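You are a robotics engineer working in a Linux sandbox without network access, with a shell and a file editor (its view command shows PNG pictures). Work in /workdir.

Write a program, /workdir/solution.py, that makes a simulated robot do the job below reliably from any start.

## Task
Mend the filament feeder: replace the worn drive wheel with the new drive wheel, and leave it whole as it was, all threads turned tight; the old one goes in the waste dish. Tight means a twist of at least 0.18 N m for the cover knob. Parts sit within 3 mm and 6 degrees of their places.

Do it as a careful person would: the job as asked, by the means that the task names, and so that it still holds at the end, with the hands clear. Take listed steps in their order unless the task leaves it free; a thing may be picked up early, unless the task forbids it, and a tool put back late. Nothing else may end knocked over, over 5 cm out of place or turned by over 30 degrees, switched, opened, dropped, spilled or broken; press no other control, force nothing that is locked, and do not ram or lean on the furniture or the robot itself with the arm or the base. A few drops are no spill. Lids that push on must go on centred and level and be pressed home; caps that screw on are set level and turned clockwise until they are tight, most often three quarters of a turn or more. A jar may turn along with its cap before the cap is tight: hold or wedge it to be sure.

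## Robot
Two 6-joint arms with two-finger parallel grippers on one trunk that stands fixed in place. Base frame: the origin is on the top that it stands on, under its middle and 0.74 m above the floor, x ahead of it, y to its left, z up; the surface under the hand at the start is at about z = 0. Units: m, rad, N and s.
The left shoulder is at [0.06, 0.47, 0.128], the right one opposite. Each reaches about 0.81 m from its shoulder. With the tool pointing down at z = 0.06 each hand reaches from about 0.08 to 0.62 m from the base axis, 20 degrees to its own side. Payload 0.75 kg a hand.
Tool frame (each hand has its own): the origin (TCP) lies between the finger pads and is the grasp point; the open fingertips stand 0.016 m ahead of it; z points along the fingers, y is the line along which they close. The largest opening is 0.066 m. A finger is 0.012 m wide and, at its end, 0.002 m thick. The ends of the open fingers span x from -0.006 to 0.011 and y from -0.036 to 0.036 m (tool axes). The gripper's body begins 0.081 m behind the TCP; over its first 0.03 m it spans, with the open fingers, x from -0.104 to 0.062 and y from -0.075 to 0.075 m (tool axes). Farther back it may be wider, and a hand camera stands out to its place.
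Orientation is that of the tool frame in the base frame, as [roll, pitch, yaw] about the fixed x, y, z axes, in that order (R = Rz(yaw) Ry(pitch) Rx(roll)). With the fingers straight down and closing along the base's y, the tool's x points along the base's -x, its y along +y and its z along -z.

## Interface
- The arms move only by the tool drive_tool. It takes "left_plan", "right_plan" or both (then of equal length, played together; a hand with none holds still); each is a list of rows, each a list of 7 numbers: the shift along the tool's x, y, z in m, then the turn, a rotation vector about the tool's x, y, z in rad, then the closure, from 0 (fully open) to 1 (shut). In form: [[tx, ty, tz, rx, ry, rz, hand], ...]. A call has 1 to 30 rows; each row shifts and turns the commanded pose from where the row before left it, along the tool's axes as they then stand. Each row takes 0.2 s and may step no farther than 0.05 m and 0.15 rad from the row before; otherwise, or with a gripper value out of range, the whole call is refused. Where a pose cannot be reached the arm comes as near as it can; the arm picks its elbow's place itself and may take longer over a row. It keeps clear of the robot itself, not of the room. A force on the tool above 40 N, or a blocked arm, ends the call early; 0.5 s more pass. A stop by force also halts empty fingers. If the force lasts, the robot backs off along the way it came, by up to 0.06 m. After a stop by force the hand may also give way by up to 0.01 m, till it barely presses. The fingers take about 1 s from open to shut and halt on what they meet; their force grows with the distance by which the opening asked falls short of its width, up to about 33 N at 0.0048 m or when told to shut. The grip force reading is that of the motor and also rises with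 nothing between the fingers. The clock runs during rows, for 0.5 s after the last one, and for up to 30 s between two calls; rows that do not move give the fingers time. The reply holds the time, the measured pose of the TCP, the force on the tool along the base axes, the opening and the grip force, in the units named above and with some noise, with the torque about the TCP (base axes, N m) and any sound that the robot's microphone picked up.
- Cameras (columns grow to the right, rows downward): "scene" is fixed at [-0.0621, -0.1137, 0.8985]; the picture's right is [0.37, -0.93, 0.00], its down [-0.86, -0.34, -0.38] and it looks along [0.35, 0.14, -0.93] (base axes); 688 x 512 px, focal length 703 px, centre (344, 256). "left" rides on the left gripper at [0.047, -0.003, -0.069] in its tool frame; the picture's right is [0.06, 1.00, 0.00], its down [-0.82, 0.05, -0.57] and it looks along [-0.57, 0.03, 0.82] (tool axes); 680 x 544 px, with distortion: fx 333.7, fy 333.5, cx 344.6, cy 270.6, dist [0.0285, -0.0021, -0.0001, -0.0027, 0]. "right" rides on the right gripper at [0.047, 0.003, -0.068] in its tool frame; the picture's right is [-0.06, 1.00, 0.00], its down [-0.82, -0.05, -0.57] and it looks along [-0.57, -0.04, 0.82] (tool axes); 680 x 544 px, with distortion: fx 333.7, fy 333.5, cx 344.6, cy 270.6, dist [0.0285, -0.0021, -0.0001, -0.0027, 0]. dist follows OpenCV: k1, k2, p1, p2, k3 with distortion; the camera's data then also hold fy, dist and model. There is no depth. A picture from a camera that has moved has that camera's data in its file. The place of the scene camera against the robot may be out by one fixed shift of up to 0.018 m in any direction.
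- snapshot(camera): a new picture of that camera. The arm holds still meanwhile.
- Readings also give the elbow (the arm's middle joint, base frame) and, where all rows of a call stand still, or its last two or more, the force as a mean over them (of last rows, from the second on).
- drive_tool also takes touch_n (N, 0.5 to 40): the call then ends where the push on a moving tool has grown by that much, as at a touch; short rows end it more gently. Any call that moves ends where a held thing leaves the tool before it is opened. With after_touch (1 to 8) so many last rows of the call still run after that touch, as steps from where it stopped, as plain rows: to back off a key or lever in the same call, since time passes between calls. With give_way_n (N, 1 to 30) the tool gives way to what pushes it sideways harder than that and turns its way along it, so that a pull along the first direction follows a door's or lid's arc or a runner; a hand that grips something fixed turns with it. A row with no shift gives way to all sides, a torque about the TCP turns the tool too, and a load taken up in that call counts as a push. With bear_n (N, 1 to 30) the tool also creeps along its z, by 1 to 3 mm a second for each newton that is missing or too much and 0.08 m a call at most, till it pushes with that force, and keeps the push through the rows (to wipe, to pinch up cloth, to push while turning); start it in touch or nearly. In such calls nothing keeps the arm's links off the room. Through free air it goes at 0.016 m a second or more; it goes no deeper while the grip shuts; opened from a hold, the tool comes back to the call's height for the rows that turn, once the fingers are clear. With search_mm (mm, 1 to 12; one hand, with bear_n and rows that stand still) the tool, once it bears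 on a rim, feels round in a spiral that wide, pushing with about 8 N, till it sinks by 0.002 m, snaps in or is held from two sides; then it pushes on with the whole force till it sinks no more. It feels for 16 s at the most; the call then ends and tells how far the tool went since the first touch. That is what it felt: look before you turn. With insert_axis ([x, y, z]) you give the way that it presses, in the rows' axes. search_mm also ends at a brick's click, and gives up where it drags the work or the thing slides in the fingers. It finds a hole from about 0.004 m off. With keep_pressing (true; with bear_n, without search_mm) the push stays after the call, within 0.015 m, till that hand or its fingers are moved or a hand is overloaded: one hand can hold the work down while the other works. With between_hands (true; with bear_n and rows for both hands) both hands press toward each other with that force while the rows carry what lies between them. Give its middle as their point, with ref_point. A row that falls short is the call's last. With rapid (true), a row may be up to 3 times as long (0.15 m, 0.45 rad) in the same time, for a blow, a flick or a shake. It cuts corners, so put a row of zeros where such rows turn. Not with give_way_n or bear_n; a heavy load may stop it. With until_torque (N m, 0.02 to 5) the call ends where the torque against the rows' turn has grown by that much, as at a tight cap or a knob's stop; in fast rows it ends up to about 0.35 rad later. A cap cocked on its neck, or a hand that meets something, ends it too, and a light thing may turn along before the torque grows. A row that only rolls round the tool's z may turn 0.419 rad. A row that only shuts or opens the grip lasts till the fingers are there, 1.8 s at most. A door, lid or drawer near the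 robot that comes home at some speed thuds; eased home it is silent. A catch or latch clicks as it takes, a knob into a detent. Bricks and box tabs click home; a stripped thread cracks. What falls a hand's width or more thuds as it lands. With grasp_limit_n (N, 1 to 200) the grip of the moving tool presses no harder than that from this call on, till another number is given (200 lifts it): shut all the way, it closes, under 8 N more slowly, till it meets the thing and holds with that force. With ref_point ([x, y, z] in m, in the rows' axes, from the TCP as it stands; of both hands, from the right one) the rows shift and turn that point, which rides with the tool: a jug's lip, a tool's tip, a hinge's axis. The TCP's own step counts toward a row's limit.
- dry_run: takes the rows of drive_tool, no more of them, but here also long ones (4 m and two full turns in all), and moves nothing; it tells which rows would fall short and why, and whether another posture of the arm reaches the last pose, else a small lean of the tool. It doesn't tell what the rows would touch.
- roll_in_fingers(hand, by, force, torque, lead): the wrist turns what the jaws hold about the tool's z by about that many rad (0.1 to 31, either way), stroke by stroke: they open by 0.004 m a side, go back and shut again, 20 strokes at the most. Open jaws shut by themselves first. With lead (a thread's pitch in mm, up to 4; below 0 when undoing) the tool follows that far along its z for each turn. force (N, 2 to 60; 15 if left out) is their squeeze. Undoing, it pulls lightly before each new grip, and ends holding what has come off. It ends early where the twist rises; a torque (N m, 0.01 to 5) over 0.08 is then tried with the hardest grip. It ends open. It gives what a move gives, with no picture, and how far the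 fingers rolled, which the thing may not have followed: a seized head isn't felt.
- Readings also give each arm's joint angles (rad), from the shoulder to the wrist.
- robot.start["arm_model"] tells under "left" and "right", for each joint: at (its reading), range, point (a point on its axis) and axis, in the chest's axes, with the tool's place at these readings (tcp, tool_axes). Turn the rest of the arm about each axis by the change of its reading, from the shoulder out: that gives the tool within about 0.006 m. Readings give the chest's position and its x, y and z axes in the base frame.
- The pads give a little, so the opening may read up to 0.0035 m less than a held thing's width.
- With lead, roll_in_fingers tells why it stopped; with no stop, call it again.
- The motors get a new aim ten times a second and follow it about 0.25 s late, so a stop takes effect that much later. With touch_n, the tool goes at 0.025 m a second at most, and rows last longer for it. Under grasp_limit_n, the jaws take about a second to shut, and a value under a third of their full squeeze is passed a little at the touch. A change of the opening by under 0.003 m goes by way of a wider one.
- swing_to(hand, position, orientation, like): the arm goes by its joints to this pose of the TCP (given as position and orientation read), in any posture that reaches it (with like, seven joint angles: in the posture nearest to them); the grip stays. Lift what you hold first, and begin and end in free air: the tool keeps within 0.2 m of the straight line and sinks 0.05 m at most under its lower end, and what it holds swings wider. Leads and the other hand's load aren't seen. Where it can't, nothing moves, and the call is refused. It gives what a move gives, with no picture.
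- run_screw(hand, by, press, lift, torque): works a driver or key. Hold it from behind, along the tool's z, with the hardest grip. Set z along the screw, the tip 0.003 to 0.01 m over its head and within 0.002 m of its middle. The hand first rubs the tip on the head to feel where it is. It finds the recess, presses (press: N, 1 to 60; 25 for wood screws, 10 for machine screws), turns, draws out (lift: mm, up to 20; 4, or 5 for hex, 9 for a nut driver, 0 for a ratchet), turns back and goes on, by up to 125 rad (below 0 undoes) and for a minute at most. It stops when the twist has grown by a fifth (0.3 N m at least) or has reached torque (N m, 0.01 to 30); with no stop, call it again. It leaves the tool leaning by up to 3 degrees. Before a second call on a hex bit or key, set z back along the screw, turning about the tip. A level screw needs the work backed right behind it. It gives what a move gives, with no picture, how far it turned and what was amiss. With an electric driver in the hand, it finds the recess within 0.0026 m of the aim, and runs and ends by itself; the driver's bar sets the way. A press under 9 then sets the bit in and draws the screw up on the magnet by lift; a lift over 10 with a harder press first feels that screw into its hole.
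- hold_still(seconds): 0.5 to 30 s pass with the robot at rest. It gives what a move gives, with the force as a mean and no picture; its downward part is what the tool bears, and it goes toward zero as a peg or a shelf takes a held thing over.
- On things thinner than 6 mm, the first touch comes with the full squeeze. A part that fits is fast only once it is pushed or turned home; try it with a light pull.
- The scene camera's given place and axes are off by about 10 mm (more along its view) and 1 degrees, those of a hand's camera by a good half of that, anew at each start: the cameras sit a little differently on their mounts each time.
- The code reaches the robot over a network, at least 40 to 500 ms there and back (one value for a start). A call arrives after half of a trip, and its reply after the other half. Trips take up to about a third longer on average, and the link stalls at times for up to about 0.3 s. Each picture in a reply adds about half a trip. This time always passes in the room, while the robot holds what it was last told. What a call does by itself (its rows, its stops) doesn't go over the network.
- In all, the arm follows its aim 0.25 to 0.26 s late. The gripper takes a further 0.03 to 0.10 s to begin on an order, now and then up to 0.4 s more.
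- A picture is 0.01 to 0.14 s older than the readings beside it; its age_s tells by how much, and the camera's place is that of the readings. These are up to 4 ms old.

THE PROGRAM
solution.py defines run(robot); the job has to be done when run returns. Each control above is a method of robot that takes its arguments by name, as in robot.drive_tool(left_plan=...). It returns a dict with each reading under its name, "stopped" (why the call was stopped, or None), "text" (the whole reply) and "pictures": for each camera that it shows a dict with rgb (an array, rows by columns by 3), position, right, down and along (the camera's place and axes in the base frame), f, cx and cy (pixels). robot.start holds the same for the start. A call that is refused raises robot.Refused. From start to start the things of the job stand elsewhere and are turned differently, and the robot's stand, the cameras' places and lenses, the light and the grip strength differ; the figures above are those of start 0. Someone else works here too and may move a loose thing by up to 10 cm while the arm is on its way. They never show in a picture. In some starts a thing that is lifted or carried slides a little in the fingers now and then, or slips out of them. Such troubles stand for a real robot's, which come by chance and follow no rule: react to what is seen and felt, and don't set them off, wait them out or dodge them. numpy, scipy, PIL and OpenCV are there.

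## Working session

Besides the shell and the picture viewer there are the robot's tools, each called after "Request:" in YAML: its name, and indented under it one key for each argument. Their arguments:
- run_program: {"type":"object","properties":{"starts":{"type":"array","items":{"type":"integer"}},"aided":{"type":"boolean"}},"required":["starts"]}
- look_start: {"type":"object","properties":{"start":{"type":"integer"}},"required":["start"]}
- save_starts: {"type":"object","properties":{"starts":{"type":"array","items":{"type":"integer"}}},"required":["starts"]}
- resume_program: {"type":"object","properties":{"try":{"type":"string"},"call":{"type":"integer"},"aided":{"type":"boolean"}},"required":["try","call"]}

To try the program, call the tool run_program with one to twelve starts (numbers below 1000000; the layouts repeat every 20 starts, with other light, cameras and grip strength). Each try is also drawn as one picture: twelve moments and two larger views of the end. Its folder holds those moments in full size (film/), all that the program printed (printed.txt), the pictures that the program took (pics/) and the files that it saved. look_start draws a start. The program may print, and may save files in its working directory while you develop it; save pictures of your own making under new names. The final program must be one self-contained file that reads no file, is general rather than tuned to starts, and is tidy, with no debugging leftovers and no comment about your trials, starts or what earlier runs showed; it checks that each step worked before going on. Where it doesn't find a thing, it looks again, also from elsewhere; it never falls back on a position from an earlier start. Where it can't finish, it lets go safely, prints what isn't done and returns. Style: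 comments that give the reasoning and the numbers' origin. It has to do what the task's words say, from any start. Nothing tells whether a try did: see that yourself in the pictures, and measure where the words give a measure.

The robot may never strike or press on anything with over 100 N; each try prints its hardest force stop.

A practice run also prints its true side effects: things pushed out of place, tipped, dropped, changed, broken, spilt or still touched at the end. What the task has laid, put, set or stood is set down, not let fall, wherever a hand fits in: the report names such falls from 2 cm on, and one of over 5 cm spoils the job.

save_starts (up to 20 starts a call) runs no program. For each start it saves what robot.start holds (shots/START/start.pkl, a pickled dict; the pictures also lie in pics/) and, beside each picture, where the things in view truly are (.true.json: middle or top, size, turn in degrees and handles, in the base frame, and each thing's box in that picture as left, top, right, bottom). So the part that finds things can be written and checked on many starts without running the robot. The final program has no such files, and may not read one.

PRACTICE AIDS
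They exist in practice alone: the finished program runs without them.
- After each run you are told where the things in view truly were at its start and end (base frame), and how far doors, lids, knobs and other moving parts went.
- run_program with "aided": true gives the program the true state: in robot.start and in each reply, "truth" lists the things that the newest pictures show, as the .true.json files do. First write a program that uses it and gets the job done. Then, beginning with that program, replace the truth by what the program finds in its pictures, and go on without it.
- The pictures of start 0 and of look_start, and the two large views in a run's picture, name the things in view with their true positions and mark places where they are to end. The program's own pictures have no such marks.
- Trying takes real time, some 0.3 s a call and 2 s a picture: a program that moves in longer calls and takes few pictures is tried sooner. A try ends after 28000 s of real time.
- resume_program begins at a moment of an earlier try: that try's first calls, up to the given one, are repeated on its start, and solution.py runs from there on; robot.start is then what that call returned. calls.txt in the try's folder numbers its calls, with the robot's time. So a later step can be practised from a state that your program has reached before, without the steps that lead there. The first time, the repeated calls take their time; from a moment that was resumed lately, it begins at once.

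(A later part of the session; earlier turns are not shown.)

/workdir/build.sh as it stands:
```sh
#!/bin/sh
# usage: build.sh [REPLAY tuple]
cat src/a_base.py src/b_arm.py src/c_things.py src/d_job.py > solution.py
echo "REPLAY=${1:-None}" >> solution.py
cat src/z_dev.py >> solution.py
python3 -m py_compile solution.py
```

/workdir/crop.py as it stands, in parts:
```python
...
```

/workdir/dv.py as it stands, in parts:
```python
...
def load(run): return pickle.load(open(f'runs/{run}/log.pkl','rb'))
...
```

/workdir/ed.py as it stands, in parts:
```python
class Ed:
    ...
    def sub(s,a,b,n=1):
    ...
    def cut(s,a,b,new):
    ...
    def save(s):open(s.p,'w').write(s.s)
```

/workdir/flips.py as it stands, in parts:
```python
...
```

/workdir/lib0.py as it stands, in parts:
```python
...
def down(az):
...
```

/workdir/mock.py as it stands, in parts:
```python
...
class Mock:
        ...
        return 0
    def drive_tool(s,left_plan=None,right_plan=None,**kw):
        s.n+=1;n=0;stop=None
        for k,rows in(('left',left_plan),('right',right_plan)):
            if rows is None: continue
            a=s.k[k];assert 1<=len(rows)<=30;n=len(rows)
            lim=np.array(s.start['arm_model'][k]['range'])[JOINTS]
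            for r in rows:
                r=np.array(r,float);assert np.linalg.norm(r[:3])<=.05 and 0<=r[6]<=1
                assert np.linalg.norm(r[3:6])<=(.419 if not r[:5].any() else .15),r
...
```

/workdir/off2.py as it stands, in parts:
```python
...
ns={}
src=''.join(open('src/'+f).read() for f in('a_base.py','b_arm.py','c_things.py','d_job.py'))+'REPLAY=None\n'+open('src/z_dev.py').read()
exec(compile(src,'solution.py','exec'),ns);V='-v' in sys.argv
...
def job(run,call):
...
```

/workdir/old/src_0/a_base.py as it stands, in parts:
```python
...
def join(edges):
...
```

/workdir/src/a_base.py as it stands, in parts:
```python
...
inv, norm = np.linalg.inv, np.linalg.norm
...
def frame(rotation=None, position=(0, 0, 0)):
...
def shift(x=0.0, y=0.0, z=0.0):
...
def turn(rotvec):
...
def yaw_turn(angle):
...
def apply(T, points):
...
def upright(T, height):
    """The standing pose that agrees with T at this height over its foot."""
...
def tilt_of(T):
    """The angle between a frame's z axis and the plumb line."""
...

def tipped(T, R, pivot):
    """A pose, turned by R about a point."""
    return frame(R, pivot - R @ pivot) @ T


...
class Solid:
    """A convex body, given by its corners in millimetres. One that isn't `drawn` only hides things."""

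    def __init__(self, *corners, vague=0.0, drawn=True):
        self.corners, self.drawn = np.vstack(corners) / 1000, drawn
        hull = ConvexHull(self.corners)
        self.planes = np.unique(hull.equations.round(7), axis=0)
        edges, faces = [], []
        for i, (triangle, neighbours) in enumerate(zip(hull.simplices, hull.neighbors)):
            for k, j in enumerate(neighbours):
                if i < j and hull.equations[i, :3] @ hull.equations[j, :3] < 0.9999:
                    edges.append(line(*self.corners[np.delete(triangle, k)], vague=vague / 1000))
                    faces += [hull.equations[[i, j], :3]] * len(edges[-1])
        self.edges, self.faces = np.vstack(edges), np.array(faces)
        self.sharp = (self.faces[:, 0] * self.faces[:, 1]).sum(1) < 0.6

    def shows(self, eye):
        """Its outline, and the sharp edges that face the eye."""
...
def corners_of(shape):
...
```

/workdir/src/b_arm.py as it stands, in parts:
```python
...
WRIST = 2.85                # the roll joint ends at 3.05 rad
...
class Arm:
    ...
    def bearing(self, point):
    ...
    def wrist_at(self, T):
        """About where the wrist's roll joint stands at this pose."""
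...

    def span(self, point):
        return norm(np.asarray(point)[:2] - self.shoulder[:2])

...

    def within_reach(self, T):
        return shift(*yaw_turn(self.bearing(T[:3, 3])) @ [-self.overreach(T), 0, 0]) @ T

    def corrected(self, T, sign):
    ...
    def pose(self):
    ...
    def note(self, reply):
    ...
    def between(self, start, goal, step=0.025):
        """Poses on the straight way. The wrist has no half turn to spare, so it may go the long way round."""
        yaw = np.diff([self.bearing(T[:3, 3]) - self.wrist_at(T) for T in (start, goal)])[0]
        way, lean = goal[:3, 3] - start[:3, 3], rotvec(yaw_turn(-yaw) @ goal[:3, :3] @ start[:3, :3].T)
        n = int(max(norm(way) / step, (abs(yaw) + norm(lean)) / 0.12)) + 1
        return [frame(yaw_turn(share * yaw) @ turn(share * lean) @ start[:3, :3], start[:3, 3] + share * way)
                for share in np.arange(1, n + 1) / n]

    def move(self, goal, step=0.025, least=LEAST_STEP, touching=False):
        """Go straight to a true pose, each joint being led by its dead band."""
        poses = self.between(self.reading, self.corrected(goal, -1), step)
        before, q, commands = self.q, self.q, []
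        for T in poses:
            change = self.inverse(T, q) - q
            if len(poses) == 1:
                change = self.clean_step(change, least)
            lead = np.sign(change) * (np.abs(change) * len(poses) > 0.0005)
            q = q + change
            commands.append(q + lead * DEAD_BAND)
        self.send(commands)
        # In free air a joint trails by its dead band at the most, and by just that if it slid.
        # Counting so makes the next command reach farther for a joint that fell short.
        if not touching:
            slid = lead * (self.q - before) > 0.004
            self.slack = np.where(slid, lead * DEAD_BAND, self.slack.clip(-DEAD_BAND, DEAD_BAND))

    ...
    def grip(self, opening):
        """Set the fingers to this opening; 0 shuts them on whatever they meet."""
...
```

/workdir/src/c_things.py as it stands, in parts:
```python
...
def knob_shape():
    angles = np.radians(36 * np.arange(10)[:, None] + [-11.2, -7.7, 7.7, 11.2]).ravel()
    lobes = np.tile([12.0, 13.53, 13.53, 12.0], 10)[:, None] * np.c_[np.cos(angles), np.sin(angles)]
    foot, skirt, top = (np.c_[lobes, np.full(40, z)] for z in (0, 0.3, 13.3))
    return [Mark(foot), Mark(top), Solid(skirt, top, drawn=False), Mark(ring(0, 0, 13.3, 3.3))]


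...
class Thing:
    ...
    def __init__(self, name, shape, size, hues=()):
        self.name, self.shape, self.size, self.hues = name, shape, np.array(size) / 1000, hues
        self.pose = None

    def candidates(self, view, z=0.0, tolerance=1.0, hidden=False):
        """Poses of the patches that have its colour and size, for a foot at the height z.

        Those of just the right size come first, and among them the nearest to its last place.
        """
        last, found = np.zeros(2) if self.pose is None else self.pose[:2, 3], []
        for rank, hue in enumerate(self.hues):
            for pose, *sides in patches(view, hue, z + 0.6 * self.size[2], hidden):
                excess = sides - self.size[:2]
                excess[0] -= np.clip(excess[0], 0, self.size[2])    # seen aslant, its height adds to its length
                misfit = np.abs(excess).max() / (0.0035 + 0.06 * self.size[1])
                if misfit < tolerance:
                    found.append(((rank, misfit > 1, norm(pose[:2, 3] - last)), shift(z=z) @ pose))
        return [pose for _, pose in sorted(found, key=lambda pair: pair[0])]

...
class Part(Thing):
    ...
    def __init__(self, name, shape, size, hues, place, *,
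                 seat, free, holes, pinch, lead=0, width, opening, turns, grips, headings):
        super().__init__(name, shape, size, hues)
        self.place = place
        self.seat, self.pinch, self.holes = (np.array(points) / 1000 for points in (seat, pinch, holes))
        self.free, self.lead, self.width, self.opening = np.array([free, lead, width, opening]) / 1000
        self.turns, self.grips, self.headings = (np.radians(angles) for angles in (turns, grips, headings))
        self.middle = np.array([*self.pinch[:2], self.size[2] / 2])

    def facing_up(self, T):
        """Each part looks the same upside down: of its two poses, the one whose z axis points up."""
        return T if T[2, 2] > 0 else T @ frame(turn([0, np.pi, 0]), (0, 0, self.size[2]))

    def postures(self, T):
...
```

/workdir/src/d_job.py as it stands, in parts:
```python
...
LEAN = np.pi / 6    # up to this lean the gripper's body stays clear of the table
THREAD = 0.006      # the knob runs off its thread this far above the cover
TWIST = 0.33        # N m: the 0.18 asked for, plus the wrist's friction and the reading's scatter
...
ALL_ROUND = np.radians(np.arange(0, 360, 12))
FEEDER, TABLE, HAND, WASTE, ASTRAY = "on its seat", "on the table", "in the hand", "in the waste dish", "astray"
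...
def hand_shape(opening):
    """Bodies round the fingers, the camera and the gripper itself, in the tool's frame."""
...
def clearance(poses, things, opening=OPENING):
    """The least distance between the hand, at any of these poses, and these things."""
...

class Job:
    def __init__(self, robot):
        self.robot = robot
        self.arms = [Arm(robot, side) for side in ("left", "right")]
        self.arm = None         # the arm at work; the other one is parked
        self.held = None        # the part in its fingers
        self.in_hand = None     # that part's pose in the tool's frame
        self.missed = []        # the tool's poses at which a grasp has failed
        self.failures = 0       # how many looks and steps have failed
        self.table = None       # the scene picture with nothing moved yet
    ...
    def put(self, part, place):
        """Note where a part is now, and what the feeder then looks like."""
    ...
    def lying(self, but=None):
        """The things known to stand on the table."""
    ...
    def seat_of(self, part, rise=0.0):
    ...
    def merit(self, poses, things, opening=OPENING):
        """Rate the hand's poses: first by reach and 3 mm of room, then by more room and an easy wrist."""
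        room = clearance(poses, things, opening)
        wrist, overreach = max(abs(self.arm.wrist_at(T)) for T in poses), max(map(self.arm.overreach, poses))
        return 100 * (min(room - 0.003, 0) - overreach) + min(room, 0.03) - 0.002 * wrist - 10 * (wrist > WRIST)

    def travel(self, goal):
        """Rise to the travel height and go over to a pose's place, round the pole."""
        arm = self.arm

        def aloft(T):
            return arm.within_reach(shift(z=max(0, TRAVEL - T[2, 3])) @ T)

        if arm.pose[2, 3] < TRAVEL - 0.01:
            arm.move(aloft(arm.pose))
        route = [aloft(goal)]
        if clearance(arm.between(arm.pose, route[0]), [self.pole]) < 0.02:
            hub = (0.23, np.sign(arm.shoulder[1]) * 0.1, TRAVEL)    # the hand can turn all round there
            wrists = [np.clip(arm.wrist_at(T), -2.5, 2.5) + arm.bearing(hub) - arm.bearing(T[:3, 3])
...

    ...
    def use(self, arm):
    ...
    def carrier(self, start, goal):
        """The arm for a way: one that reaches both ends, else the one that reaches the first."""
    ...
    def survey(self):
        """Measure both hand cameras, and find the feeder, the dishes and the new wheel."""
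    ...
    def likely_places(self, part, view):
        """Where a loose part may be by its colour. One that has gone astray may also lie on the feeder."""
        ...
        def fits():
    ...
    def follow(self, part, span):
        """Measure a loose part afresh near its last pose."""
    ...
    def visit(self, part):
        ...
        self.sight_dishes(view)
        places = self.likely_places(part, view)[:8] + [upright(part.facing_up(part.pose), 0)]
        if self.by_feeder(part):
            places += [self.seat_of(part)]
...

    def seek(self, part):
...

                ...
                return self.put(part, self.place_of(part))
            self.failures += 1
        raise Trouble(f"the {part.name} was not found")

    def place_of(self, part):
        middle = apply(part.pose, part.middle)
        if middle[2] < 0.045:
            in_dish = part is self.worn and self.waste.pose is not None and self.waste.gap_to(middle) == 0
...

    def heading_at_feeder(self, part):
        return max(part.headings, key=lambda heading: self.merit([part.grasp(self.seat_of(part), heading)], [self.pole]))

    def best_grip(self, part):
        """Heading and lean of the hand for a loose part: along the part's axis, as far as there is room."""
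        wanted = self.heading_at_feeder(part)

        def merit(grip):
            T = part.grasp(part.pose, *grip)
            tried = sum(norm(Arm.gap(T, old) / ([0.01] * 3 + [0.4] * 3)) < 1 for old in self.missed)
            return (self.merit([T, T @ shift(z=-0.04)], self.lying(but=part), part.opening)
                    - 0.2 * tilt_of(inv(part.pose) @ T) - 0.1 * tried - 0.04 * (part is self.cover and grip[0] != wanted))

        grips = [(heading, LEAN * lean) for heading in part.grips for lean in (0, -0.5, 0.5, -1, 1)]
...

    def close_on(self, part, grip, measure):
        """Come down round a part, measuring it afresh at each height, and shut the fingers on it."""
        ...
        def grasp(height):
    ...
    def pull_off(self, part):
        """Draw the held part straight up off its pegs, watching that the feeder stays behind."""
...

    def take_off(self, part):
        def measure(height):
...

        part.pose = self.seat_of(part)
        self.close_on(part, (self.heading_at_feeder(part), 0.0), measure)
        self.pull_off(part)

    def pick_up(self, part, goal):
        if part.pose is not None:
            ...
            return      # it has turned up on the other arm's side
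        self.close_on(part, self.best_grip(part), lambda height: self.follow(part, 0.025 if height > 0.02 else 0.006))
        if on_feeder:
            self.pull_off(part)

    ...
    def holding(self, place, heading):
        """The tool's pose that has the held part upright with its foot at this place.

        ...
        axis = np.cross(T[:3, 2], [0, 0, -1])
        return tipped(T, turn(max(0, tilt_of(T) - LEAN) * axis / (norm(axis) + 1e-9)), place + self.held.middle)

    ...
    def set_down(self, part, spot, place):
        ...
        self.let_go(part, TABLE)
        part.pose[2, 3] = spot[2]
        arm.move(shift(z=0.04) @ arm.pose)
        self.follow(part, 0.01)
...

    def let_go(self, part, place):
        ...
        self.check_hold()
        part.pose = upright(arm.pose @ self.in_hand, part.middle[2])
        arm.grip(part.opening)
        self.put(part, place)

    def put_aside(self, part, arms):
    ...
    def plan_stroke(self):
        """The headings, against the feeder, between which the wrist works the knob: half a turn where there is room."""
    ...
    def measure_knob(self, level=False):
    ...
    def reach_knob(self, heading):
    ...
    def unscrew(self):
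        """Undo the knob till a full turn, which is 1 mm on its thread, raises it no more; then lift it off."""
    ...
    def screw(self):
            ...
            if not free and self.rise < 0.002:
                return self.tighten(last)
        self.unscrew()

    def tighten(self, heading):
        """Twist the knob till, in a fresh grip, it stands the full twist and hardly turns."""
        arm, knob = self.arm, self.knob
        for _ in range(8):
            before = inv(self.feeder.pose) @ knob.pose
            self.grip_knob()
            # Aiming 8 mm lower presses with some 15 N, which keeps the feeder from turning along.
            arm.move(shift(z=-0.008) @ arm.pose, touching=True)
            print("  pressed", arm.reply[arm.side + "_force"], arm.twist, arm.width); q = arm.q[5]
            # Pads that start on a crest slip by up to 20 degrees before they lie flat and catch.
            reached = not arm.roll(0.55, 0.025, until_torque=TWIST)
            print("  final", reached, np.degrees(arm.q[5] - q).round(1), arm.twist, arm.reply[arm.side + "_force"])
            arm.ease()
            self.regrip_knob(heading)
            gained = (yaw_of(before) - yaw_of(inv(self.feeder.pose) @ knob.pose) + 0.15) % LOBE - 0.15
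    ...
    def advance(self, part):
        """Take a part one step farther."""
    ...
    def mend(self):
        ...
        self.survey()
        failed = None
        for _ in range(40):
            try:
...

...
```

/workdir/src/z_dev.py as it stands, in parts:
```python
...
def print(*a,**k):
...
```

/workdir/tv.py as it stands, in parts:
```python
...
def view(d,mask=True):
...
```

```bash
cd /workdir
cat ed.py; cat > e1.py <<'E'
from ed import Ed
a=Ed('a_base.py')
a.sub('''    """A convex body, given by its corners in millimetres. One that isn't `drawn` only hides things."""

    def __init__(self, *corners, vague=0.0, drawn=True):
        self.corners, self.drawn = np.vstack(corners) / 1000, drawn
''','''    """A convex body, given by its corners in millimetres.

    One that isn't `drawn` only hides things; one without `rims` shows only its rounded sides.
    """

    def __init__(self, *corners, vague=0.0, drawn=True, rims=True):
        self.corners = np.vstack(corners) / 1000
''')
a.sub('''        self.sharp = (self.faces[:, 0] * self.faces[:, 1]).sum(1) < 0.6
''','''        self.sharp = (self.faces[:, 0] * self.faces[:, 1]).sum(1) < 0.6
        self.drawn = drawn & (rims | ~self.sharp)
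''')
a.save()
c=Ed('c_things.py')
c.sub('Solid(skirt, top, drawn=False)','Solid(skirt, top, rims=False)')
c.sub('''        self.pose = None

    def candidates''','''        self.outlines = self.size[None, :2]     # length and width from above, for each way it may lie
        self.pose = None

    def candidates''')
c.sub('''                excess = sides - self.size[:2]
                excess[0] -= np.clip(excess[0], 0, self.size[2])    # seen aslant, its height adds to its length
                misfit = np.abs(excess).max() / (0.0035 + 0.06 * self.size[1])
''','''                excess = sides - self.outlines
                excess[:, 0] -= excess[:, 0].clip(0, self.size[2])      # seen aslant, its height adds to its length
                misfit = np.abs(excess).max(1).min() / (0.0035 + 0.06 * self.size[1])
''')
c.sub('''        self.middle = np.array([*self.pinch[:2], self.size[2] / 2])
''','''        self.middle = np.array([*self.pinch[:2], self.size[2] / 2])
        self.outlines = np.array([self.size[:2], self.size[::2]])
''')
c.save()
b=Ed('b_arm.py')
b.sub('''    def span(self, point):''','''    def cramped(self, T):
        """Whether a pose asks too much of the wrist: a lean adds to its roll, and it bends back by 35 degrees only."""
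        outward = T[:3, 2] @ yaw_turn(self.bearing(T[:3, 3]))[:, 0]
        return abs(self.wrist_at(T)) + tilt_of(T) > WRIST or outward < -0.57

    def span(self, point):''')
b.save()
d=Ed('d_job.py')
d.sub('''THREAD = 0.006 ''','''STEEP = np.pi / 4   # and up to this one when it works on top of the feeder
THREAD = 0.006 ''')
d.sub('''        room = clearance(poses, things, opening)
        wrist, overreach = max(abs(self.arm.wrist_at(T)) for T in poses), max(map(self.arm.overreach, poses))
        return 100 * (min(room - 0.003, 0) - overreach) + min(room, 0.03) - 0.002 * wrist - 10 * (wrist > WRIST)
''','''        arm, room = self.arm, clearance(poses, things, opening)
        lack = max(0.003 - room, 0) + max(map(arm.overreach, poses)) + 0.1 * any(map(arm.cramped, poses))
        return -100 * lack + min(room, 0.03) - 0.002 * max(abs(arm.wrist_at(T)) for T in poses)
''')
d.sub('''        places = self.likely_places(part, view)[:8] + [upright(part.facing_up(part.pose), 0)]
''','''        # Beyond 0.35 m a wheel is under 17 pixels wide, and any speck fits it.
        places = [T for T in self.likely_places(part, view) if norm(T[:3, 3] - view.pose[:3, 3]) < 0.35]
        places = places[:8] + [upright(part.facing_up(part.pose), 0)]
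''')
d.sub('''        """Heading and lean of the hand for a loose part: along the part's axis, as far as there is room."""
''','''        """Heading and lean of the hand for a loose part: along the part's axis, as far as there is room.

        The knob is taken from its top; for the others either end will do.
        """
''')
d.sub('''            return (self.merit([T, T @ shift(z=-0.04)], self.lying(but=part), part.opening)
                    - 0.2 * tilt_of(inv(part.pose) @ T) - 0.1 * tried - 0.04 * (part is self.cover and grip[0] != wanted))
''','''            askew = (dip_of if part is self.knob else tilt_of)(inv(part.pose) @ T)
            return (self.merit([T, T @ shift(z=-0.04)], self.lying(but=part), part.opening)
                    - 0.2 * askew - 0.1 * tried - 0.04 * (part is self.cover and grip[0] != wanted))
''')
d.sub('''        self.close_on(part, self.best_grip(part), lambda height: self.follow(part, 0.025 if height > 0.02 else 0.006))
        if on_feeder:
''','''        self.take_loose(part)
        if on_feeder:
''')
d.sub('''    def pick_up(self, part, goal):''','''    def take_loose(self, part):
        self.close_on(part, self.best_grip(part), lambda height: self.follow(part, 0.025 if height > 0.02 else 0.006))

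    def pick_up(self, part, goal):''')
d.sub('max(0, tilt_of(T) - LEAN) * axis','max(0, dip_of(T) - LEAN) * axis')
d.sub('''        arm = self.arm
        heading = max(ALL_ROUND, key=lambda heading: self.merit([self.holding(spot, heading)], self.lying(), part.opening))
''','''        arm = self.arm

        def merit(heading):
            return self.merit([self.holding(spot, heading)], self.lying(), part.opening)

        # If there is a choice, the hand should also be able to take it again from the other side.
        heading = max(ALL_ROUND, key=lambda heading: merit(heading) + 0.02 * merit(heading + np.pi))
''')
d.sub('''        part.pose[2, 3] = spot[2]
''','''        part.pose[2, 3] += spot[2] - apply(part.pose, corners_of(part.shape))[:, 2].min()
''')
d.sub('''        part.pose = upright(arm.pose @ self.in_hand, part.middle[2])
''','''        part.pose = arm.pose @ self.in_hand
        if tilt_of(part.pose) < np.arctan2(*part.size[1:]):     # it leans too little to fall on its side
            part.pose = upright(part.pose, part.middle[2])
''')
d.sub('''                return self.tighten(last)
        self.unscrew()
''','''                return self.tighten(last)
        return self.unscrew() if self.rise > THREAD / 2 else self.turn_over()

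    def turn_over(self):
        """Take off a knob that spins on the cover: its thread takes from one face only, and it is upside down.

        Twice the hand takes it leaning one way and sets it down leaning the other. The first time
        tips it by 75 degrees, past the 64 at which it falls on its rim; the second sets it upright.
        """
        knob = self.knob
        heading = max(knob.grips, key=lambda heading: self.merit([knob.grasp(knob.pose, heading, STEEP)], [self.pole]))
        self.close_on(knob, (heading, STEEP), lambda height: self.measure_knob())
        self.pull_off(knob)
        self.in_hand = tipped(self.in_hand, turn([0, np.pi, 0]), apply(self.in_hand, knob.middle))
        self.put_aside(knob, [self.arm])
        self.take_loose(knob)
''')
d.sub('''        failed = None
        for _ in range(40):''','''        failed, troubles = None, []
        for _ in range(40):''')
d.sub('''                self.failures += 1
                print(f"Trouble: {trouble}.")
''','''                self.failures += 1
                troubles.append(str(trouble))
                if troubles.count(str(trouble)) > 3:
                    raise
                print(f"Trouble: {trouble}.")
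''')
d.save()
a=Ed('a_base.py')
a.sub('''def tipped(T, R, pivot):''','''def dip_of(T):
    """The angle between a frame's z axis and straight down."""
    return np.arccos(np.clip(-T[2, 2], -1, 1))


def tipped(T, R, pivot):''')
a.save()
E
python3 e1.py && python3 off5.py
```

```text
class Ed:
    def __init__(s,p):s.p='/workdir/src/'+p;s.s=open(s.p).read()
    def sub(s,a,b,n=1):
        assert s.s.count(a)>=1,a
        assert n!=1 or s.s.count(a)==1,('ambiguous',a)
        s.s=s.s.replace(a,b);return s
    def cut(s,a,b,new):
        i=s.s.index(a);j=s.s.index(b,i) if b else len(s.s);s.s=s.s[:i]+new+s.s[j:];return s
    def save(s):open(s.p,'w').write(s.s)
[array([391.1, -78.7,  86. ]), array([433.7, -99.1,   2. ])] [382.2 -88.5  -0.1] {'name': 'cover knob', 'centre': [0.39, -0.081, 0.1], 'size': [0.027, 0.027, 0.013], 'yaw': 153.0, 'tilt': 90, 'foot_top_z': [0.082, 0.117]} [ 0.4 -0.1 -0. ] {'name': 'filament feeder', 'centre': [0.363, -0.091, 0.05], 'size': [0.11, 0.09, 0.099], 'yaw': 76.0, 'tilt': 0, 'foot_top_z': [0.0, 0.099]}
[(array([382.3, -89.2,   0. ]), 3.0239277984946966, 1.1840051738545299), (array([391.1, -78.7,   0. ]), 30.828192830085754, 15.470077283680439), (array([358.9, -43.9,   0. ]), 6.4689903520047665, 4.8653921112418175)]
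0.975 [388.  -77.3  99.6] 89.4028339021016
0.8365384615384616 [ 435.4 -101.3   13.9] 64.29844088158819
```

```bash
cd /workdir; cat > e2.py <<'E'
from ed import Ed
c=Ed('c_things.py')
c.sub('''    def facing_up(self, T):
        """Each part looks the same upside down: of its two poses, the one whose z axis points up."""
        return T if T[2, 2] > 0 else T @ frame(turn([0, np.pi, 0]), (0, 0, self.size[2]))
''','''    def flipped(self, T):
        """Each part looks the same upside down: the other pose that its picture allows."""
        return T @ frame(turn([0, np.pi, 0]), (0, 0, self.size[2]))

    def facing_up(self, T):
        return T if T[2, 2] > 0 else self.flipped(T)
''')
c.save()
d=Ed('d_job.py')
d.sub('''    def heading_at_feeder(self, part):
        return max(part.headings, key=lambda heading: self.merit([part.grasp(self.seat_of(part), heading)], [self.pole]))
''','''    def heading_at_feeder(self, part, lean=0.0):
        seat = self.seat_of(part)
        return max(part.headings, key=lambda heading: self.merit([part.grasp(seat, heading, lean)], [self.pole]))
''')
d.sub('def take_off(self, part):','def take_off(self, part, lean=0.0):')
d.sub('(self.heading_at_feeder(part), 0.0), measure)','(self.heading_at_feeder(part, lean), lean), measure)')
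d.cut('''        heading = max(knob.grips, key=''','''        self.put_aside(knob, [self.arm])''','''        self.take_off(knob, STEEP)
        self.in_hand = knob.flipped(self.in_hand)
''')
d.save()
E
python3 e2.py && ./build.sh "('035_start409',432)" && grep -n "432\|^43[0-4]" runs/035_start409/calls.txt | head
```

```text
430:430 650.2 s drive_tool
431:431 651.7 s drive_tool
432:432 651.9 s snapshot
433:433 654.0 s drive_tool
434:434 657.5 s drive_tool
892:892 1432.0 s drive_tool
1432:1432 2341.0 s drive_tool
1490:1490 2432.3 s drive_tool
2432:2432 4029.2 s drive_tool
2592:2592 4320.3 s drive_tool
```

Request:
resume_program:
  try: "035_start409"
  call: 432
  aided: true

```text
start 409: the program ran to its end; ended at 1009 s after 183 calls; force stops 0; side effects: none; picture: runs/036_start409/film.png
truly, at the start (base frame, m): filament feeder middle [0.346, -0.071, 0.05], turned 90.0 degrees; new drive wheel middle [0.157, 0.015, 0.008], turned 85.0 degrees; feeder cover middle [0.347, -0.071, 0.082], turned 90.0 degrees; cover knob middle [0.367, -0.071, 0.092], turned 90.0 degrees; worn drive wheel middle [0.346, -0.071, 0.068], turned 90.0 degrees; waste top [0.232, -0.277, 0.004], turned 65.0 degrees; spares dish middle [0.329, 0.188, 0.007], turned 80.0 degrees; waste dish middle [0.232, -0.277, 0.011], turned 65.0 degrees
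truly, at the end (base frame, m): filament feeder middle [0.347, -0.078, 0.05], turned 90.0 degrees; new drive wheel middle [0.347, -0.078, 0.068], turned 84.0 degrees; feeder cover middle [0.348, -0.078, 0.082], turned 90.0 degrees; cover knob middle [0.368, -0.077, 0.093], turned -82.0 degrees; worn drive wheel middle [0.235, -0.283, 0.012], turned 165.0 degrees; waste top [0.232, -0.277, 0.004], turned 65.0 degrees; waste dish middle [0.232, -0.277, 0.011], turned 65.0 degrees; spares dish middle [0.329, 0.188, 0.007], turned 80.0 degrees
[483] Trouble: a place is beyond the right arm's reach.
[546] Trouble: a place is beyond the right arm's reach.
[548] Trouble: a place is beyond the right arm's reach.
[614] Giving up: a place is beyond the right arm's reach.
[615] Not done: the knob has not been tightened.
```

```bash
cd /workdir; grep -v "seated\|feeder False\|centred" runs/036_start409/dev.txt | head -60; grep -n "483\|48[0-3]" runs/036_start409/dev.txt
```

```text
[432] STEP knob on its seat
[437]   feeder True 0.90 [-1.92 -0.98 -0.43 -0.63  1.02 -0.07]
[439]   feeder True 0.90 [ 0.08  0.06  0.15 -0.08 -0.02 -0.06]
[483] Trouble: a place is beyond the right arm's reach.
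[488]   feeder True 0.89 [ 0.17 -0.52 -0.23  0.12 -0.2   0.36]
[488] STEP knob astray
[490]   feeder True 0.76 [-0.15  0.22  0.16 -0.14  0.07  0.12]
[490]    try 0.76 [366.47 -79.16  92.93] 0 0 0.91
[490]    try 0.76 [366.45 -79.14  92.88] 0 0 0.91
[490]    try 0.76 [366.45 -79.14  92.88] 0 0 0.91
[490]   sight knob 0.76 [ 1.04  0.66  0.23  0.15  0.08 -1.44]
[490]    try 0.76 [366.47 -79.16  92.93] 0 0 0.91
[490]    try 0.76 [366.45 -79.14  92.88] 0 0 0.91
[490]    try 0.76 [366.45 -79.14  92.88] 0 0 0.91
[490]   sight knob 0.76 [ 1.04  0.66  0.23  0.15  0.08 -1.44]
[492]   feeder True 0.80 [-0.39 -0.7  -0.14 -0.28  0.43  0.04]
[492]    try 0.98 [367.05 -79.11  92.73] 0 0 0.92
[492]    try 0.99 [367.05 -79.11  92.74] 0 0 0.92
[492]    try 0.99 [367.05 -79.11  92.73] 0 0 0.92
[492]   sight knob 0.99 [ 0.98  1.27  0.09 -0.08 -0.17 34.54]
[493]   feeder True 0.87 [-0.01  0.08 -0.23  0.01 -0.01 -0.01]
[493] STEP knob on its seat
[497]   feeder True 0.90 [ 0.19  0.68  0.11  0.27 -0.44 -0.13]
[499]   feeder True 0.90 [ 0.14 -0.12 -0.02  0.02 -0.03 -0.16]
[546] Trouble: a place is beyond the right arm's reach.
[548] Trouble: a place is beyond the right arm's reach.
[553]   feeder True 0.85 [-0.45 -0.48 -0.52 -0.19  0.13  0.52]
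[553] STEP knob astray
[555]   feeder True 0.79 [-0.2   0.15  0.24 -0.08 -0.04  0.04]
[555]    try 0.72 [366.13 -80.41  93.03] 0 0 0.91
[555]    try 0.72 [366.13 -80.41  93.03] 0 0 0.91
[555]    try 0.72 [366.13 -80.41  93.03] 0 0 0.91
[555]   sight knob 0.72 [ 0.18  0.23  0.38  0.15 -0.16 70.65]
[555]    try 0.72 [366.13 -80.41  93.03] 0 0 0.91
[555]    try 0.72 [366.13 -80.41  93.03] 0 0 0.91
[555]    try 0.72 [366.13 -80.41  93.03] 0 0 0.91
[555]    try 0.71 [366.3  -80.47  93.32] 1 -5 0.91
[555]   sight knob 0.72 [ 0.18  0.23  0.38  0.15 -0.16 70.65]
[557]   feeder True 0.84 [ 1.44 -0.77 -0.35 -0.18 -0.76  0.1 ]
[557]    try 0.99 [365.58 -80.58  92.35] 0 0 0.92
[557]    try 0.99 [365.57 -80.6   92.38] 0 0 0.92
[557]    try 0.99 [365.57 -80.59  92.38] 0 0 0.92
[557]   sight knob 0.99 [ -0.12   0.64  -0.3   -0.22   0.15 -37.  ]
[558]   feeder True 0.90 [-0.08 -0.12 -0.32 -0.06  0.01  0.09]
[558] STEP knob on its seat
[562]   feeder True 0.91 [-0.77  0.38  0.56  0.13  0.62 -0.18]
[564]   feeder True 0.91 [ 0.06  0.14  0.01  0.05  0.03 -0.13]
[614] Giving up: a place is beyond the right arm's reach.
[615] Not done: the knob has not been tightened.
26:[480]   feeder False 0.83 [ 0.14  0.02  0.45 -0.03 -0.07  0.02]
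27:[480]   seated knob 0.98 [ 0.78 -0.95  0.  ] [-0.15 -0.21] -1.2
28:[483] Trouble: a place is beyond the right arm's reach.
```

```bash
cd /workdir; cat > dbg.py <<'E'
from off2 import *
np.set_printoptions(precision=3)
j=job('035_start409',432);a=j.arm;k=j.knob
L=load('036_start409')
for e in L:
    if e[0]=='call' and e[1] in(480,481,482,483): print(e[1],e[2],len(e[3].get('right_plan',[])),e[4]['right_joint angles'],e[4]['right_position'],e[4]['stopped']);a.note(e[4])
h=j.heading_at_feeder(k,STEEP);T=k.grasp(j.seat_of(k),h,STEEP);print(np.degrees(h),T,a.wrist_at(T),a.span(T[:3,3]),a.overreach(T))
for h in k.headings[::2]:
    T=k.grasp(j.seat_of(k),h,STEEP);print(round(np.degrees(h)),round(j.merit([T],[j.pole]),3),round(a.wrist_at(T),2),a.cramped(T),round(a.overreach(T),3))
E
python3 dbg.py
```

```text
Traceback (most recent call last):
  File "/workdir/dbg.py", line 6, in <module>
    if e[0]=='call' and e[1] in(480,481,482,483): print(e[1],e[2],len(e[3].get('right_plan',[])),e[4]['right_joint angles'],e[4]['right_position'],e[4]['stopped']);a.note(e[4])
                                                                                                 ~~~~^^^^^^^^^^^^^^^^^^^^^^
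KeyError: 'right_joint angles'
```

```bash
cd /workdir; sed -i "s/in(480,481,482,483)/in(479,480,481,482,483) and e[2]=='drive_tool'/" dbg.py; python3 dbg.py
```

```text
479 drive_tool 9 [0.888, 0.524, 0.0, 1.213, 0.047, 1.403, -1.295] [0.3668, -0.0779, 0.1093] None
481 drive_tool 3 [0.888, 0.506, 0.0, 1.11, 0.047, 1.529, -1.293] [0.3659, -0.0787, 0.1486] None
482 drive_tool 10 [1.176, 0.913, 0.0, 0.546, -0.623, 2.154, -1.056] [0.3336, -0.0664, 0.1511] None
483 drive_tool 2 [1.176, 0.913, 0.0, 0.545, -0.623, 2.155, -1.056] [0.3335, -0.0663, 0.1512] None
24.000000000000004 [[ 0.303 -0.904  0.303  0.36 ]
 [-0.639 -0.428 -0.639 -0.071]
 [ 0.707  0.    -0.707  0.108]
 [ 0.     0.     0.     1.   ]] -1.0871291682447244 0.4998357875392843 0.0
0 -3.287 -0.67 False 0.033
24 0.028 -1.09 False 0.0
48 0.027 -1.5 False 0.0
72 0.026 -1.92 False 0.0
96 -9.975 -2.35 True 0.0
120 -9.976 -2.77 True 0.0
144 -9.976 3.08 True 0.0
168 -9.975 2.65 True 0.0
192 -9.974 2.23 True 0.0
216 0.026 1.81 False 0.0
240 0.027 1.39 False 0.0
264 -0.542 0.97 False 0.006
288 -14.141 0.56 True 0.042
312 -15.869 0.15 True 0.059
336 -15.578 -0.26 True 0.056
```

```bash
cd /workdir; cat > e3.py <<'E'
from ed import Ed
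b=Ed('b_arm.py')
b.sub('''    def cramped(self, T):
        """Whether a pose asks too much of the wrist: a lean adds to its roll, and it bends back by 35 degrees only."""
        outward = T[:3, 2] @ yaw_turn(self.bearing(T[:3, 3]))[:, 0]
        return abs(self.wrist_at(T)) + tilt_of(T) > WRIST or outward < -0.57
''','''    def strain(self, T):
        """How much a pose asks of the wrist; over 1 is too much.

        A lean adds to its roll, and it bends the fingers back toward the shoulder by 30 degrees only.
        """
        outward = T[:3, 2] @ yaw_turn(self.bearing(T[:3, 3]))[:, 0]
        return (abs(self.wrist_at(T)) + tilt_of(T)) / WRIST + max(0, -outward) / 0.7
''')
b.sub('''        A lean adds to its roll, and it bends the fingers back toward the shoulder by 30 degrees only.
''','''        A lean adds to its roll, and one with the fingers pointing back at the shoulder bends it far.
''')
b.save()
d=Ed('d_job.py')
d.sub('''        arm, room = self.arm, clearance(poses, things, opening)
        lack = max(0.003 - room, 0) + max(map(arm.overreach, poses)) + 0.1 * any(map(arm.cramped, poses))
        return -100 * lack + min(room, 0.03) - 0.002 * max(abs(arm.wrist_at(T)) for T in poses)
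''','''        room = clearance(poses, things, opening)
        strain, overreach = max(map(self.arm.strain, poses)), max(map(self.arm.overreach, poses))
        return 100 * (min(room - 0.003, 0) - overreach) - 10 * (strain > 1) + min(room, 0.03) - 0.006 * strain
''')
d.sub('''        seat = self.seat_of(part)
        return max(part.headings, key=lambda heading: self.merit([part.grasp(seat, heading, lean)], [self.pole]))
''','''        return max(part.headings,
                   key=lambda heading: self.merit(approach(part.grasp(self.seat_of(part), heading, lean)), [self.pole]))
''')
d.sub('self.merit([T, T @ shift(z=-0.04)], self.lying','self.merit(approach(T), self.lying')
d.sub('''class Job:
''','''def approach(T):
    """Both ends of the hand's last stretch toward a grasp."""
    return [T @ shift(z=-0.04), T]


class Job:
''')
d.save()
E
python3 e3.py; sed -i 's/a.cramped(T)/round(a.strain(T),2)/; s/j.merit(\[T\]/j.merit(approach(T)/' dbg.py; python3 dbg.py | tail -20
```

```text
483 drive_tool 2 [1.176, 0.913, 0.0, 0.545, -0.623, 2.155, -1.056] [0.3335, -0.0663, 0.1512] None
228.00000000000003 [[-0.537  0.651 -0.537  0.373]
 [ 0.461  0.759  0.461 -0.087]
 [ 0.707  0.    -0.707  0.108]
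 [ 0.     0.     0.     1.   ]] 1.5955983710476813 0.49466830840444065 0.0
0 -16.443 -0.67 1.3 0.033
24 -11.758 -1.09 1.13 0.0
48 0.025 -1.5 0.87 0.0
72 0.012 -1.92 0.95 0.0
96 -9.979 -2.35 1.1 0.0
120 -9.977 -2.77 1.25 0.0
144 -9.978 3.08 1.36 0.0
168 -9.977 2.65 1.21 0.0
192 -9.976 2.23 1.06 0.0
216 0.025 1.81 0.91 0.0
240 0.024 1.39 0.95 0.0
264 -13.247 0.97 1.19 0.006
288 -17.374 0.56 1.33 0.042
312 -19.357 0.15 1.33 0.059
336 -19.041 -0.26 1.34 0.056
```

```bash
cd /workdir; ./build.sh "('035_start409',432)"
```

```text
(no output)
```

Request:
resume_program:
  try: "035_start409"
  call: 432
  aided: true

```text
start 409: the program ran to its end; ended at 1111 s after 228 calls; force stops 0; side effects: none; picture: runs/037_start409/film.png
truly, at the start (base frame, m): filament feeder middle [0.346, -0.071, 0.05], turned 90.0 degrees; new drive wheel middle [0.157, 0.015, 0.008], turned 85.0 degrees; feeder cover middle [0.347, -0.071, 0.082], turned 90.0 degrees; cover knob middle [0.367, -0.071, 0.092], turned 90.0 degrees; worn drive wheel middle [0.346, -0.071, 0.068], turned 90.0 degrees; waste top [0.232, -0.277, 0.004], turned 65.0 degrees; spares dish middle [0.329, 0.188, 0.007], turned 80.0 degrees; waste dish middle [0.232, -0.277, 0.011], turned 65.0 degrees
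truly, at the end (base frame, m): filament feeder middle [0.348, -0.079, 0.05], turned 90.0 degrees; new drive wheel middle [0.348, -0.079, 0.068], turned 84.0 degrees; feeder cover middle [0.349, -0.079, 0.082], turned 90.0 degrees; cover knob middle [0.368, -0.079, 0.093], turned -92.0 degrees; worn drive wheel middle [0.235, -0.283, 0.012], turned 165.0 degrees; waste top [0.232, -0.277, 0.004], turned 65.0 degrees; waste dish middle [0.232, -0.277, 0.011], turned 65.0 degrees; spares dish middle [0.329, 0.188, 0.007], turned 80.0 degrees
[481] Trouble: a place is beyond the right arm's reach.
[543] Trouble: a place is beyond the right arm's reach.
[599] Trouble: a place is beyond the right arm's reach.
[659] Giving up: a place is beyond the right arm's reach.
[660] Not done: the knob has not been tightened.
```

```bash
cd /workdir; cat > e4.py <<'E'
from ed import Ed
b=Ed('b_arm.py')
b.sub('''    def within_reach(self, T):
        return shift(*yaw_turn(self.bearing(T[:3, 3])) @ [-self.overreach(T), 0, 0]) @ T
''','''    def within_reach(self, T, leeway=0.0):
        return shift(*yaw_turn(self.bearing(T[:3, 3])) @ [min(0, leeway - self.overreach(T)), 0, 0]) @ T
''')
b.sub('''        """Poses on the straight way. The wrist has no half turn to spare, so it may go the long way round."""
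''','''        """Poses on the straight way, drawn in where a lean would put them out of reach.

        The wrist has no half turn to spare, so it may go the long way round.
        """
''')
b.sub('''        return [frame(yaw_turn(share * yaw) @ turn(share * lean) @ start[:3, :3], start[:3, 3] + share * way)
                for share in np.arange(1, n + 1) / n]
''','''        poses = [frame(yaw_turn(share * yaw) @ turn(share * lean) @ start[:3, :3], start[:3, 3] + share * way)
                 for share in np.arange(1, n + 1) / n]
        return [self.within_reach(T, max(self.overreach(start), self.overreach(goal))) for T in poses]
''')
b.sub('poses = self.between(self.reading, self.corrected(goal, -1), step)','poses = [self.corrected(T, -1) for T in self.between(self.pose, goal, step)]')
b.save()
E
python3 e4.py; cat tm.py; cat mock.py
```

```text
import sys,mock,numpy as np,traceback
np.set_printoptions(precision=4,suppress=True,linewidth=160)
for st in map(int,[a for a in sys.argv[1:] if a.isdigit()]):
    ns={} if '-v' in sys.argv else {'print':lambda *a,**k:None}
    exec(compile(''.join(open('src/'+f).read() for f in('a_base.py','b_arm.py','c_things.py','d_job.py')),'solution.py','exec'),ns)
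    m=mock.Mock(st,ns)
    for a in sys.argv[1:]:
        if '=' in a:exec(a,dict(ns,E=m.events))
    try:ns['run'](m)
    except Exception:traceback.print_exc()
    F=np.linalg.inv(m.W['feeder']);J=ns['Job'](m)
    print(st,'calls',m.n,'time %.0f'%m.t,'turns %.1f'%m.turns,{k:((F@m.W[k])[:3,3]*1000).round().tolist() for k in('new','cover','knob')},'worn',((np.linalg.inv(m.W['waste'])@m.W['worn'])[:3,3]*1000).round(),'pole %.3f'%ns['clearance']([t[2] for t in m.trace[::2]],[J.pole]),m.warn[:3],flush=True)
    if '-p' in sys.argv:
        c=[(ns['clearance']([t[2]],[J.pole]),t) for t in m.trace]
        last=None
        for v,t in c:
            if v<0.015 and t[0]!=last: last=t[0];print('   call',t[0],t[1],'%.3f'%min(a for a,b in c if b[0]==t[0]),t[2][:3,3],np.degrees(ns['heading_of'](t[2])).round())
"""Toy stand-in for the robot: dead bands, limits, stub perception, grasp/contact/thread book-keeping."""
import pickle,json,glob,numpy as np
class Mock:
    class Refused(Exception): pass
    def __init__(s,start,ns):
        s.ns=ns;globals().update({k:v for k,v in ns.items() if not k.startswith('__') and k!='print'})
        s.start=pickle.load(open(f'/workdir/shots/{start}/start.pkl','rb'))
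        T={o['name']:o for o in json.load(open(glob.glob(f'/workdir/shots/{start}/pics/*scene*.true.json')[0]))['things']}
        P=lambda n:standing((*T[n]['centre'][:2],T[n]['foot_top_z'][0]),np.radians(T[n]['yaw']))
        F=P('filament feeder')
        s.W=dict(feeder=F,worn=F@shift(z=.0603),new=P('new drive wheel'),cover=F@shift(z=.078),knob=F@shift(0,-.0204,.086),waste=P('waste dish'),spares=P('spares dish'))
        s.G=dict(worn=(.02,.0175,.0603),new=(.02,.0175,.0603),cover=(.0175,.0516,.078),knob=(.0215,.0254,.086))
        s.k={side:Arm(s,side) for side in('left','right')}
        s.q={k:a.q.copy() for k,a in s.k.items()};s.c={k:a.q.copy() for k,a in s.k.items()}
        s.T={k:a.reading.copy() for k,a in s.k.items()};s.w={k:.066 for k in s.k};s.t=0;s.n=0;s.trace=[]
        s.rng=np.random.default_rng(start);s.hold={};s.turns=6.;s.cam=None;s.events={};s.warn=[]
        v0=View.__init__
        def vi(v,p):v0(v,p);v.cam=s.cam
        View.__init__=vi
        View.share_of=lambda v,hue,P:s.share_of(v,hue,P)
        ns['match']=s.match;ns['patches']=s.patches;Arm.find_mount=lambda a:(a.stated_mount,1.)
    def share_of(s,v,hue,P):
        if hue==RED: return 1.
        p=apply(v.cam@inv(v.pose),P.mean(0));n=min(s.G,key=lambda n:norm(apply(s.W[n],(0,0,.006))-p))
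        return float(n in('new','knob'))
    def tool(s,k):return s.k[k].forward(s.q[k])[0]
    def match(s,view,Ts,shape,span,spread,least=0):
        return best_of(s.match1(view,T,shape,span) for T in Ts[:12])
    def match1(s,view,T,shape,span):
        C=view.cam;T0=T;T=inv(view.pose)@T;G=C@T;kind={'waste':len(shape)==1,'feeder':len(shape)>10,'cover':len(shape)==5,'knob':len(shape)==4,'worn':len(shape)==2,'new':len(shape)==2}
        for n in kind:
            if kind[n] and norm(s.W[n][:2,3]-G[:2,3])<span*1.4+.006 and abs(s.W[n][2,3]-G[2,3])<.015 and s.W[n][2,:3]@G[2,:3]>.9:
                W=s.W[n].copy()
                if n=='waste' and (inv(W)@G)[0,0]<0:W=W@standing((0,0,0),np.pi)
                if n in('worn','new'):W=W@standing((0,0,0),yaw_of(inv(W)@G))
                return view.pose@inv(C)@W@twist(s.rng.normal(size=6)*[1e-4,1e-4,2e-4,2e-3,2e-3,2e-3]),.9
        return T0,.3
    def patches(s,view,hue,z,hidden=False):
        camera=view.pose;cam=view.cam
        L={RED:[('waste',.121,.101)],GREEN:[('spares',.121,.101)],TEAL:[('cover',.082,.053)],YELLOW:[('knob',.028,.026),('new',.02,.018)],ANY:[('worn',.02,.018),('new',.02,.018)]}[hue]
        out=[]
        for n,a,b in L:
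            p=apply(inv(cam),s.W[n][:3,3])
            if p[2]>0 and np.all(np.abs(view.pixel(p)-view.centre)<view.centre) and view.clear[view.index(view.pixel(p))] or n in('cover','knob') and cam[2,3]>.5:
                q=apply(camera,p);out.append((standing((*q[:2]+s.rng.normal(size=2)*.001,0),yaw_of(s.W[n])+np.pi*s.rng.integers(2)),a,b))
        return out
    def reply(s,stopped=None):
        o=dict(stopped=stopped,text='',time_s=s.t)
        for k,a in s.k.items():
            T=s.tool(k);o[k+'_position']=T[:3,3].round(4).tolist();o[k+'_orientation']=Rotation.from_matrix(T[:3,:3]).as_euler('xyz').round(3).tolist()
            o[k+'_joint angles']=np.insert(s.q[k],2,0).tolist();o[k+'_gripper_width']=s.w[k];o[k+'_torque']=[0,0,0];o[k+'_force']=[0,0,0];o[k+'_grasp_force']=0
        return o
    def floor(s,n,p):
        l=apply(inv(s.W['feeder']),p)-([0,-.0204,0] if n=='knob' else 0)
        if norm(l[:2])<.002:return s.G[n][2]+(max(0,6-s.turns)*.001 if n=='knob' else 0)
        if norm(l[:2])<.012:return .077 if n in('new','worn') else .0995
        for d,z in(('waste',.004),('spares',.006)):
            if np.all(np.abs(apply(inv(s.W[d]),p)[:2])<[.06,.05]):return z
        return 0
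    def drive_tool(s,left_plan=None,right_plan=None,**kw):
        s.n+=1;n=0;stop=None
        for k,rows in(('left',left_plan),('right',right_plan)):
            if rows is None: continue
            a=s.k[k];assert 1<=len(rows)<=30;n=len(rows)
            lim=np.array(s.start['arm_model'][k]['range'])[JOINTS]
            for r in rows:
                r=np.array(r,float);assert np.linalg.norm(r[:3])<=.05 and 0<=r[6]<=1
                assert np.linalg.norm(r[3:6])<=(.419 if not r[:5].any() else .15),r
                s.T[k]=s.T[k]@twist(r[:6]);s.c[k]=a.inverse(s.T[k],s.c[k])
                if np.any(s.c[k]<lim[:,0]) or np.any(s.c[k]>lim[:,1]): s.warn.append(('joint limit',s.n,k,s.c[k].round(2)))
                band=DEAD_BAND*(1+.04*s.rng.normal(size=6))
                s.q[k]=np.clip(s.q[k],s.c[k]-band,s.c[k]+band);T=s.tool(k);want=.066*(1-r[6])
                if k in s.hold and want>s.w[k]:
                    m,H=s.hold.pop(k);f=s.floor(m,s.W[m][:3,3])
                    if s.W[m][2,3]>f+.002:s.warn.append(('fell',s.n,m,s.W[m][2,3]-f))
                    s.W[m]=standing((*s.W[m][:2,3],f),yaw_of(s.W[m]))
                if k not in s.hold:
                    s.w[k]=want
                    for m,(h,w,_) in s.G.items():
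                        if want<w and norm(apply(s.W[m],(0,0,h-.016))-apply(T,(0,0,.016)))<(.009 if m=='cover' else .005):s.hold[k]=(m,inv(T)@s.W[m]);s.w[k]=w
                else:
                    m,H=s.hold[k];p=(T@H)[:3,3];f=s.floor(m,p)
                    if m=='knob' and .085<f<.093 and (s.turns>0 or (p[2]<f+.001 and r[5]>.1 and not r[:5].any())):
                        s.turns=max(0,s.turns+r[5]/2/np.pi)
                        if s.turns>6:
                            s.turns=6
                            if 'until_torque' in kw and r[5]>0:stop='torque'
                        if s.turns>0 and p[2]>f+.003:s.warn.append(('feeder lifted by the knob',s.n))
                        s.W[m]=standing(apply(s.W['feeder'],(0,-.0204,s.floor(m,p))),yaw_of(T@H))
                        if r[5]:s.hold[k]=(m,inv(T)@s.W[m])
                    else:
                        if p[2]<f and s.W[m][2,3]>f-.003:s.q[k]=a.inverse(shift(z=f-p[2])@T,s.q[k])
                        s.W[m]=s.tool(k)@H
                    e=s.events.get(('slip',m))
                    if e and p[2]>.1 and f==0:
                        del s.events['slip',m];s.hold.pop(k);s.w[k]=0;s.W[m]=e(s.W[m]);stop='it left the tool'
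                s.trace.append((s.n,k,s.tool(k),s.w[k]))
                if stop:s.T[k]=s.tool(k);s.c[k]=s.q[k].copy();break
            for key in list(s.events):
                if key[0]=='move' and key[1] not in [h[0] for h in s.hold.values()] and s.W[key[1]][2,3]<.01 and .1<s.tool(k)[2,3] and norm(s.tool(k)[:2,3]-s.W[key[1]][:2,3])<.03:
                    D=s.events.pop(key)
                    for m in([key[1]]+[m for m in s.G if s.W[m][2,3]>.05 and key[1]=='feeder']):s.W[m]=shift(*D)@s.W[m]
        s.t+=.2*n+.8
        return s.reply(stop)
    def snapshot(s,camera):
        s.n+=1;s.t+=.4;p=s.start['pictures'][camera]
        s.cam=s.tool(camera)@s.k[camera].stated_mount if camera!='scene' else shift(.01,-.012)@View(p).pose
        return dict(pictures={camera:p},text='')
```

```bash
cd /workdir; cat > tk.py <<'E'
"""kinematic dry run of turn_over on all layouts"""
import sys,mock,numpy as np,traceback
np.set_printoptions(precision=3,suppress=True,linewidth=160)
for st in map(int,sys.argv[1:]):
    ns={'print':lambda *a,**k:None}
    exec(compile(''.join(open('src/'+f).read() for f in('a_base.py','b_arm.py','c_things.py','d_job.py')),'solution.py','exec'),ns)
    m=mock.Mock(st,ns);globals().update({k:v for k,v in ns.items() if k[0]!='_' and k!='print'})
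    j=Job(m);j.survey();k=j.knob;j.put(j.worn,WASTE);j.worn.pose=j.waste.pose;j.put(j.new,FEEDER)
    j.use(j.carrier(j.feeder.pose[:3,3],j.feeder.pose[:3,3]));a=j.arm;m.G={}
    j.reach_knob(j.plan_stroke()[1]);n0=len(m.trace)
    class V:
        def share_of(s,*a):return 0
    j.check_feeder=lambda level=False:None;j.look=lambda:V();j.check_hold=lambda:None
    def follow(p,span):
        if tilt_of(p.pose)>1:
            z=p.pose[:3,2];ax=np.cross(z,[z[0],z[1],0]/norm(z[:2]));p.pose=tipped(p.pose,turn(ax),apply(p.pose,p.middle));p.pose[2,3]+=.013-apply(p.pose,p.middle)[2]
    j.follow=follow
    g0=a.grip;a.grip=lambda o:(g0(o),k.width)[1]
    tilts=[]
    def lower(depth):
        z=apply(a.pose@j.in_hand,corners_of(k.shape))[:,2].min();a.move(shift(z=-z)@a.pose);tilts.append((round(z*1000),round(180-np.degrees(dip_of(a.pose@j.in_hand)))));return True
    a.lower=lower
    try:
        j.turn_over();j.advance(k)
    except Exception: traceback.print_exc()
    P=[t for t in m.trace[n0:]]
    low=min(apply(t[2],corners_of(hand_shape(k.opening)[1:]))[:,2].min() for t in P)
    print(st,a.side,tilts,'low %.3f'%low,'pole %.3f'%clearance([t[2] for t in P],[j.pole]),'dishes %.3f'%clearance([t[2] for t in P],[j.waste,j.spares]),'feeder %.3f'%clearance([t[2] for t in P],[j.feeder],k.opening),m.warn[:2],flush=True)
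E
time python3 tk.py 9 0 8 19 2>&1 | tail -30
```

```text
9 right [(3, 105), (5, 45)] low 0.031 pole 0.013 dishes 0.007 feeder -0.005 []
0 left [(4, 105), (4, 60)] low 0.031 pole 0.111 dishes 0.011 feeder -0.004 []
8 right [(4, 105), (4, 45)] low 0.032 pole 0.024 dishes 0.037 feeder -0.004 []
19 right [(5, 105), (4, 45)] low 0.031 pole 0.046 dishes 0.014 feeder -0.005 []
real	0m6.696s
user	0m6.644s
sys	0m0.133s
```

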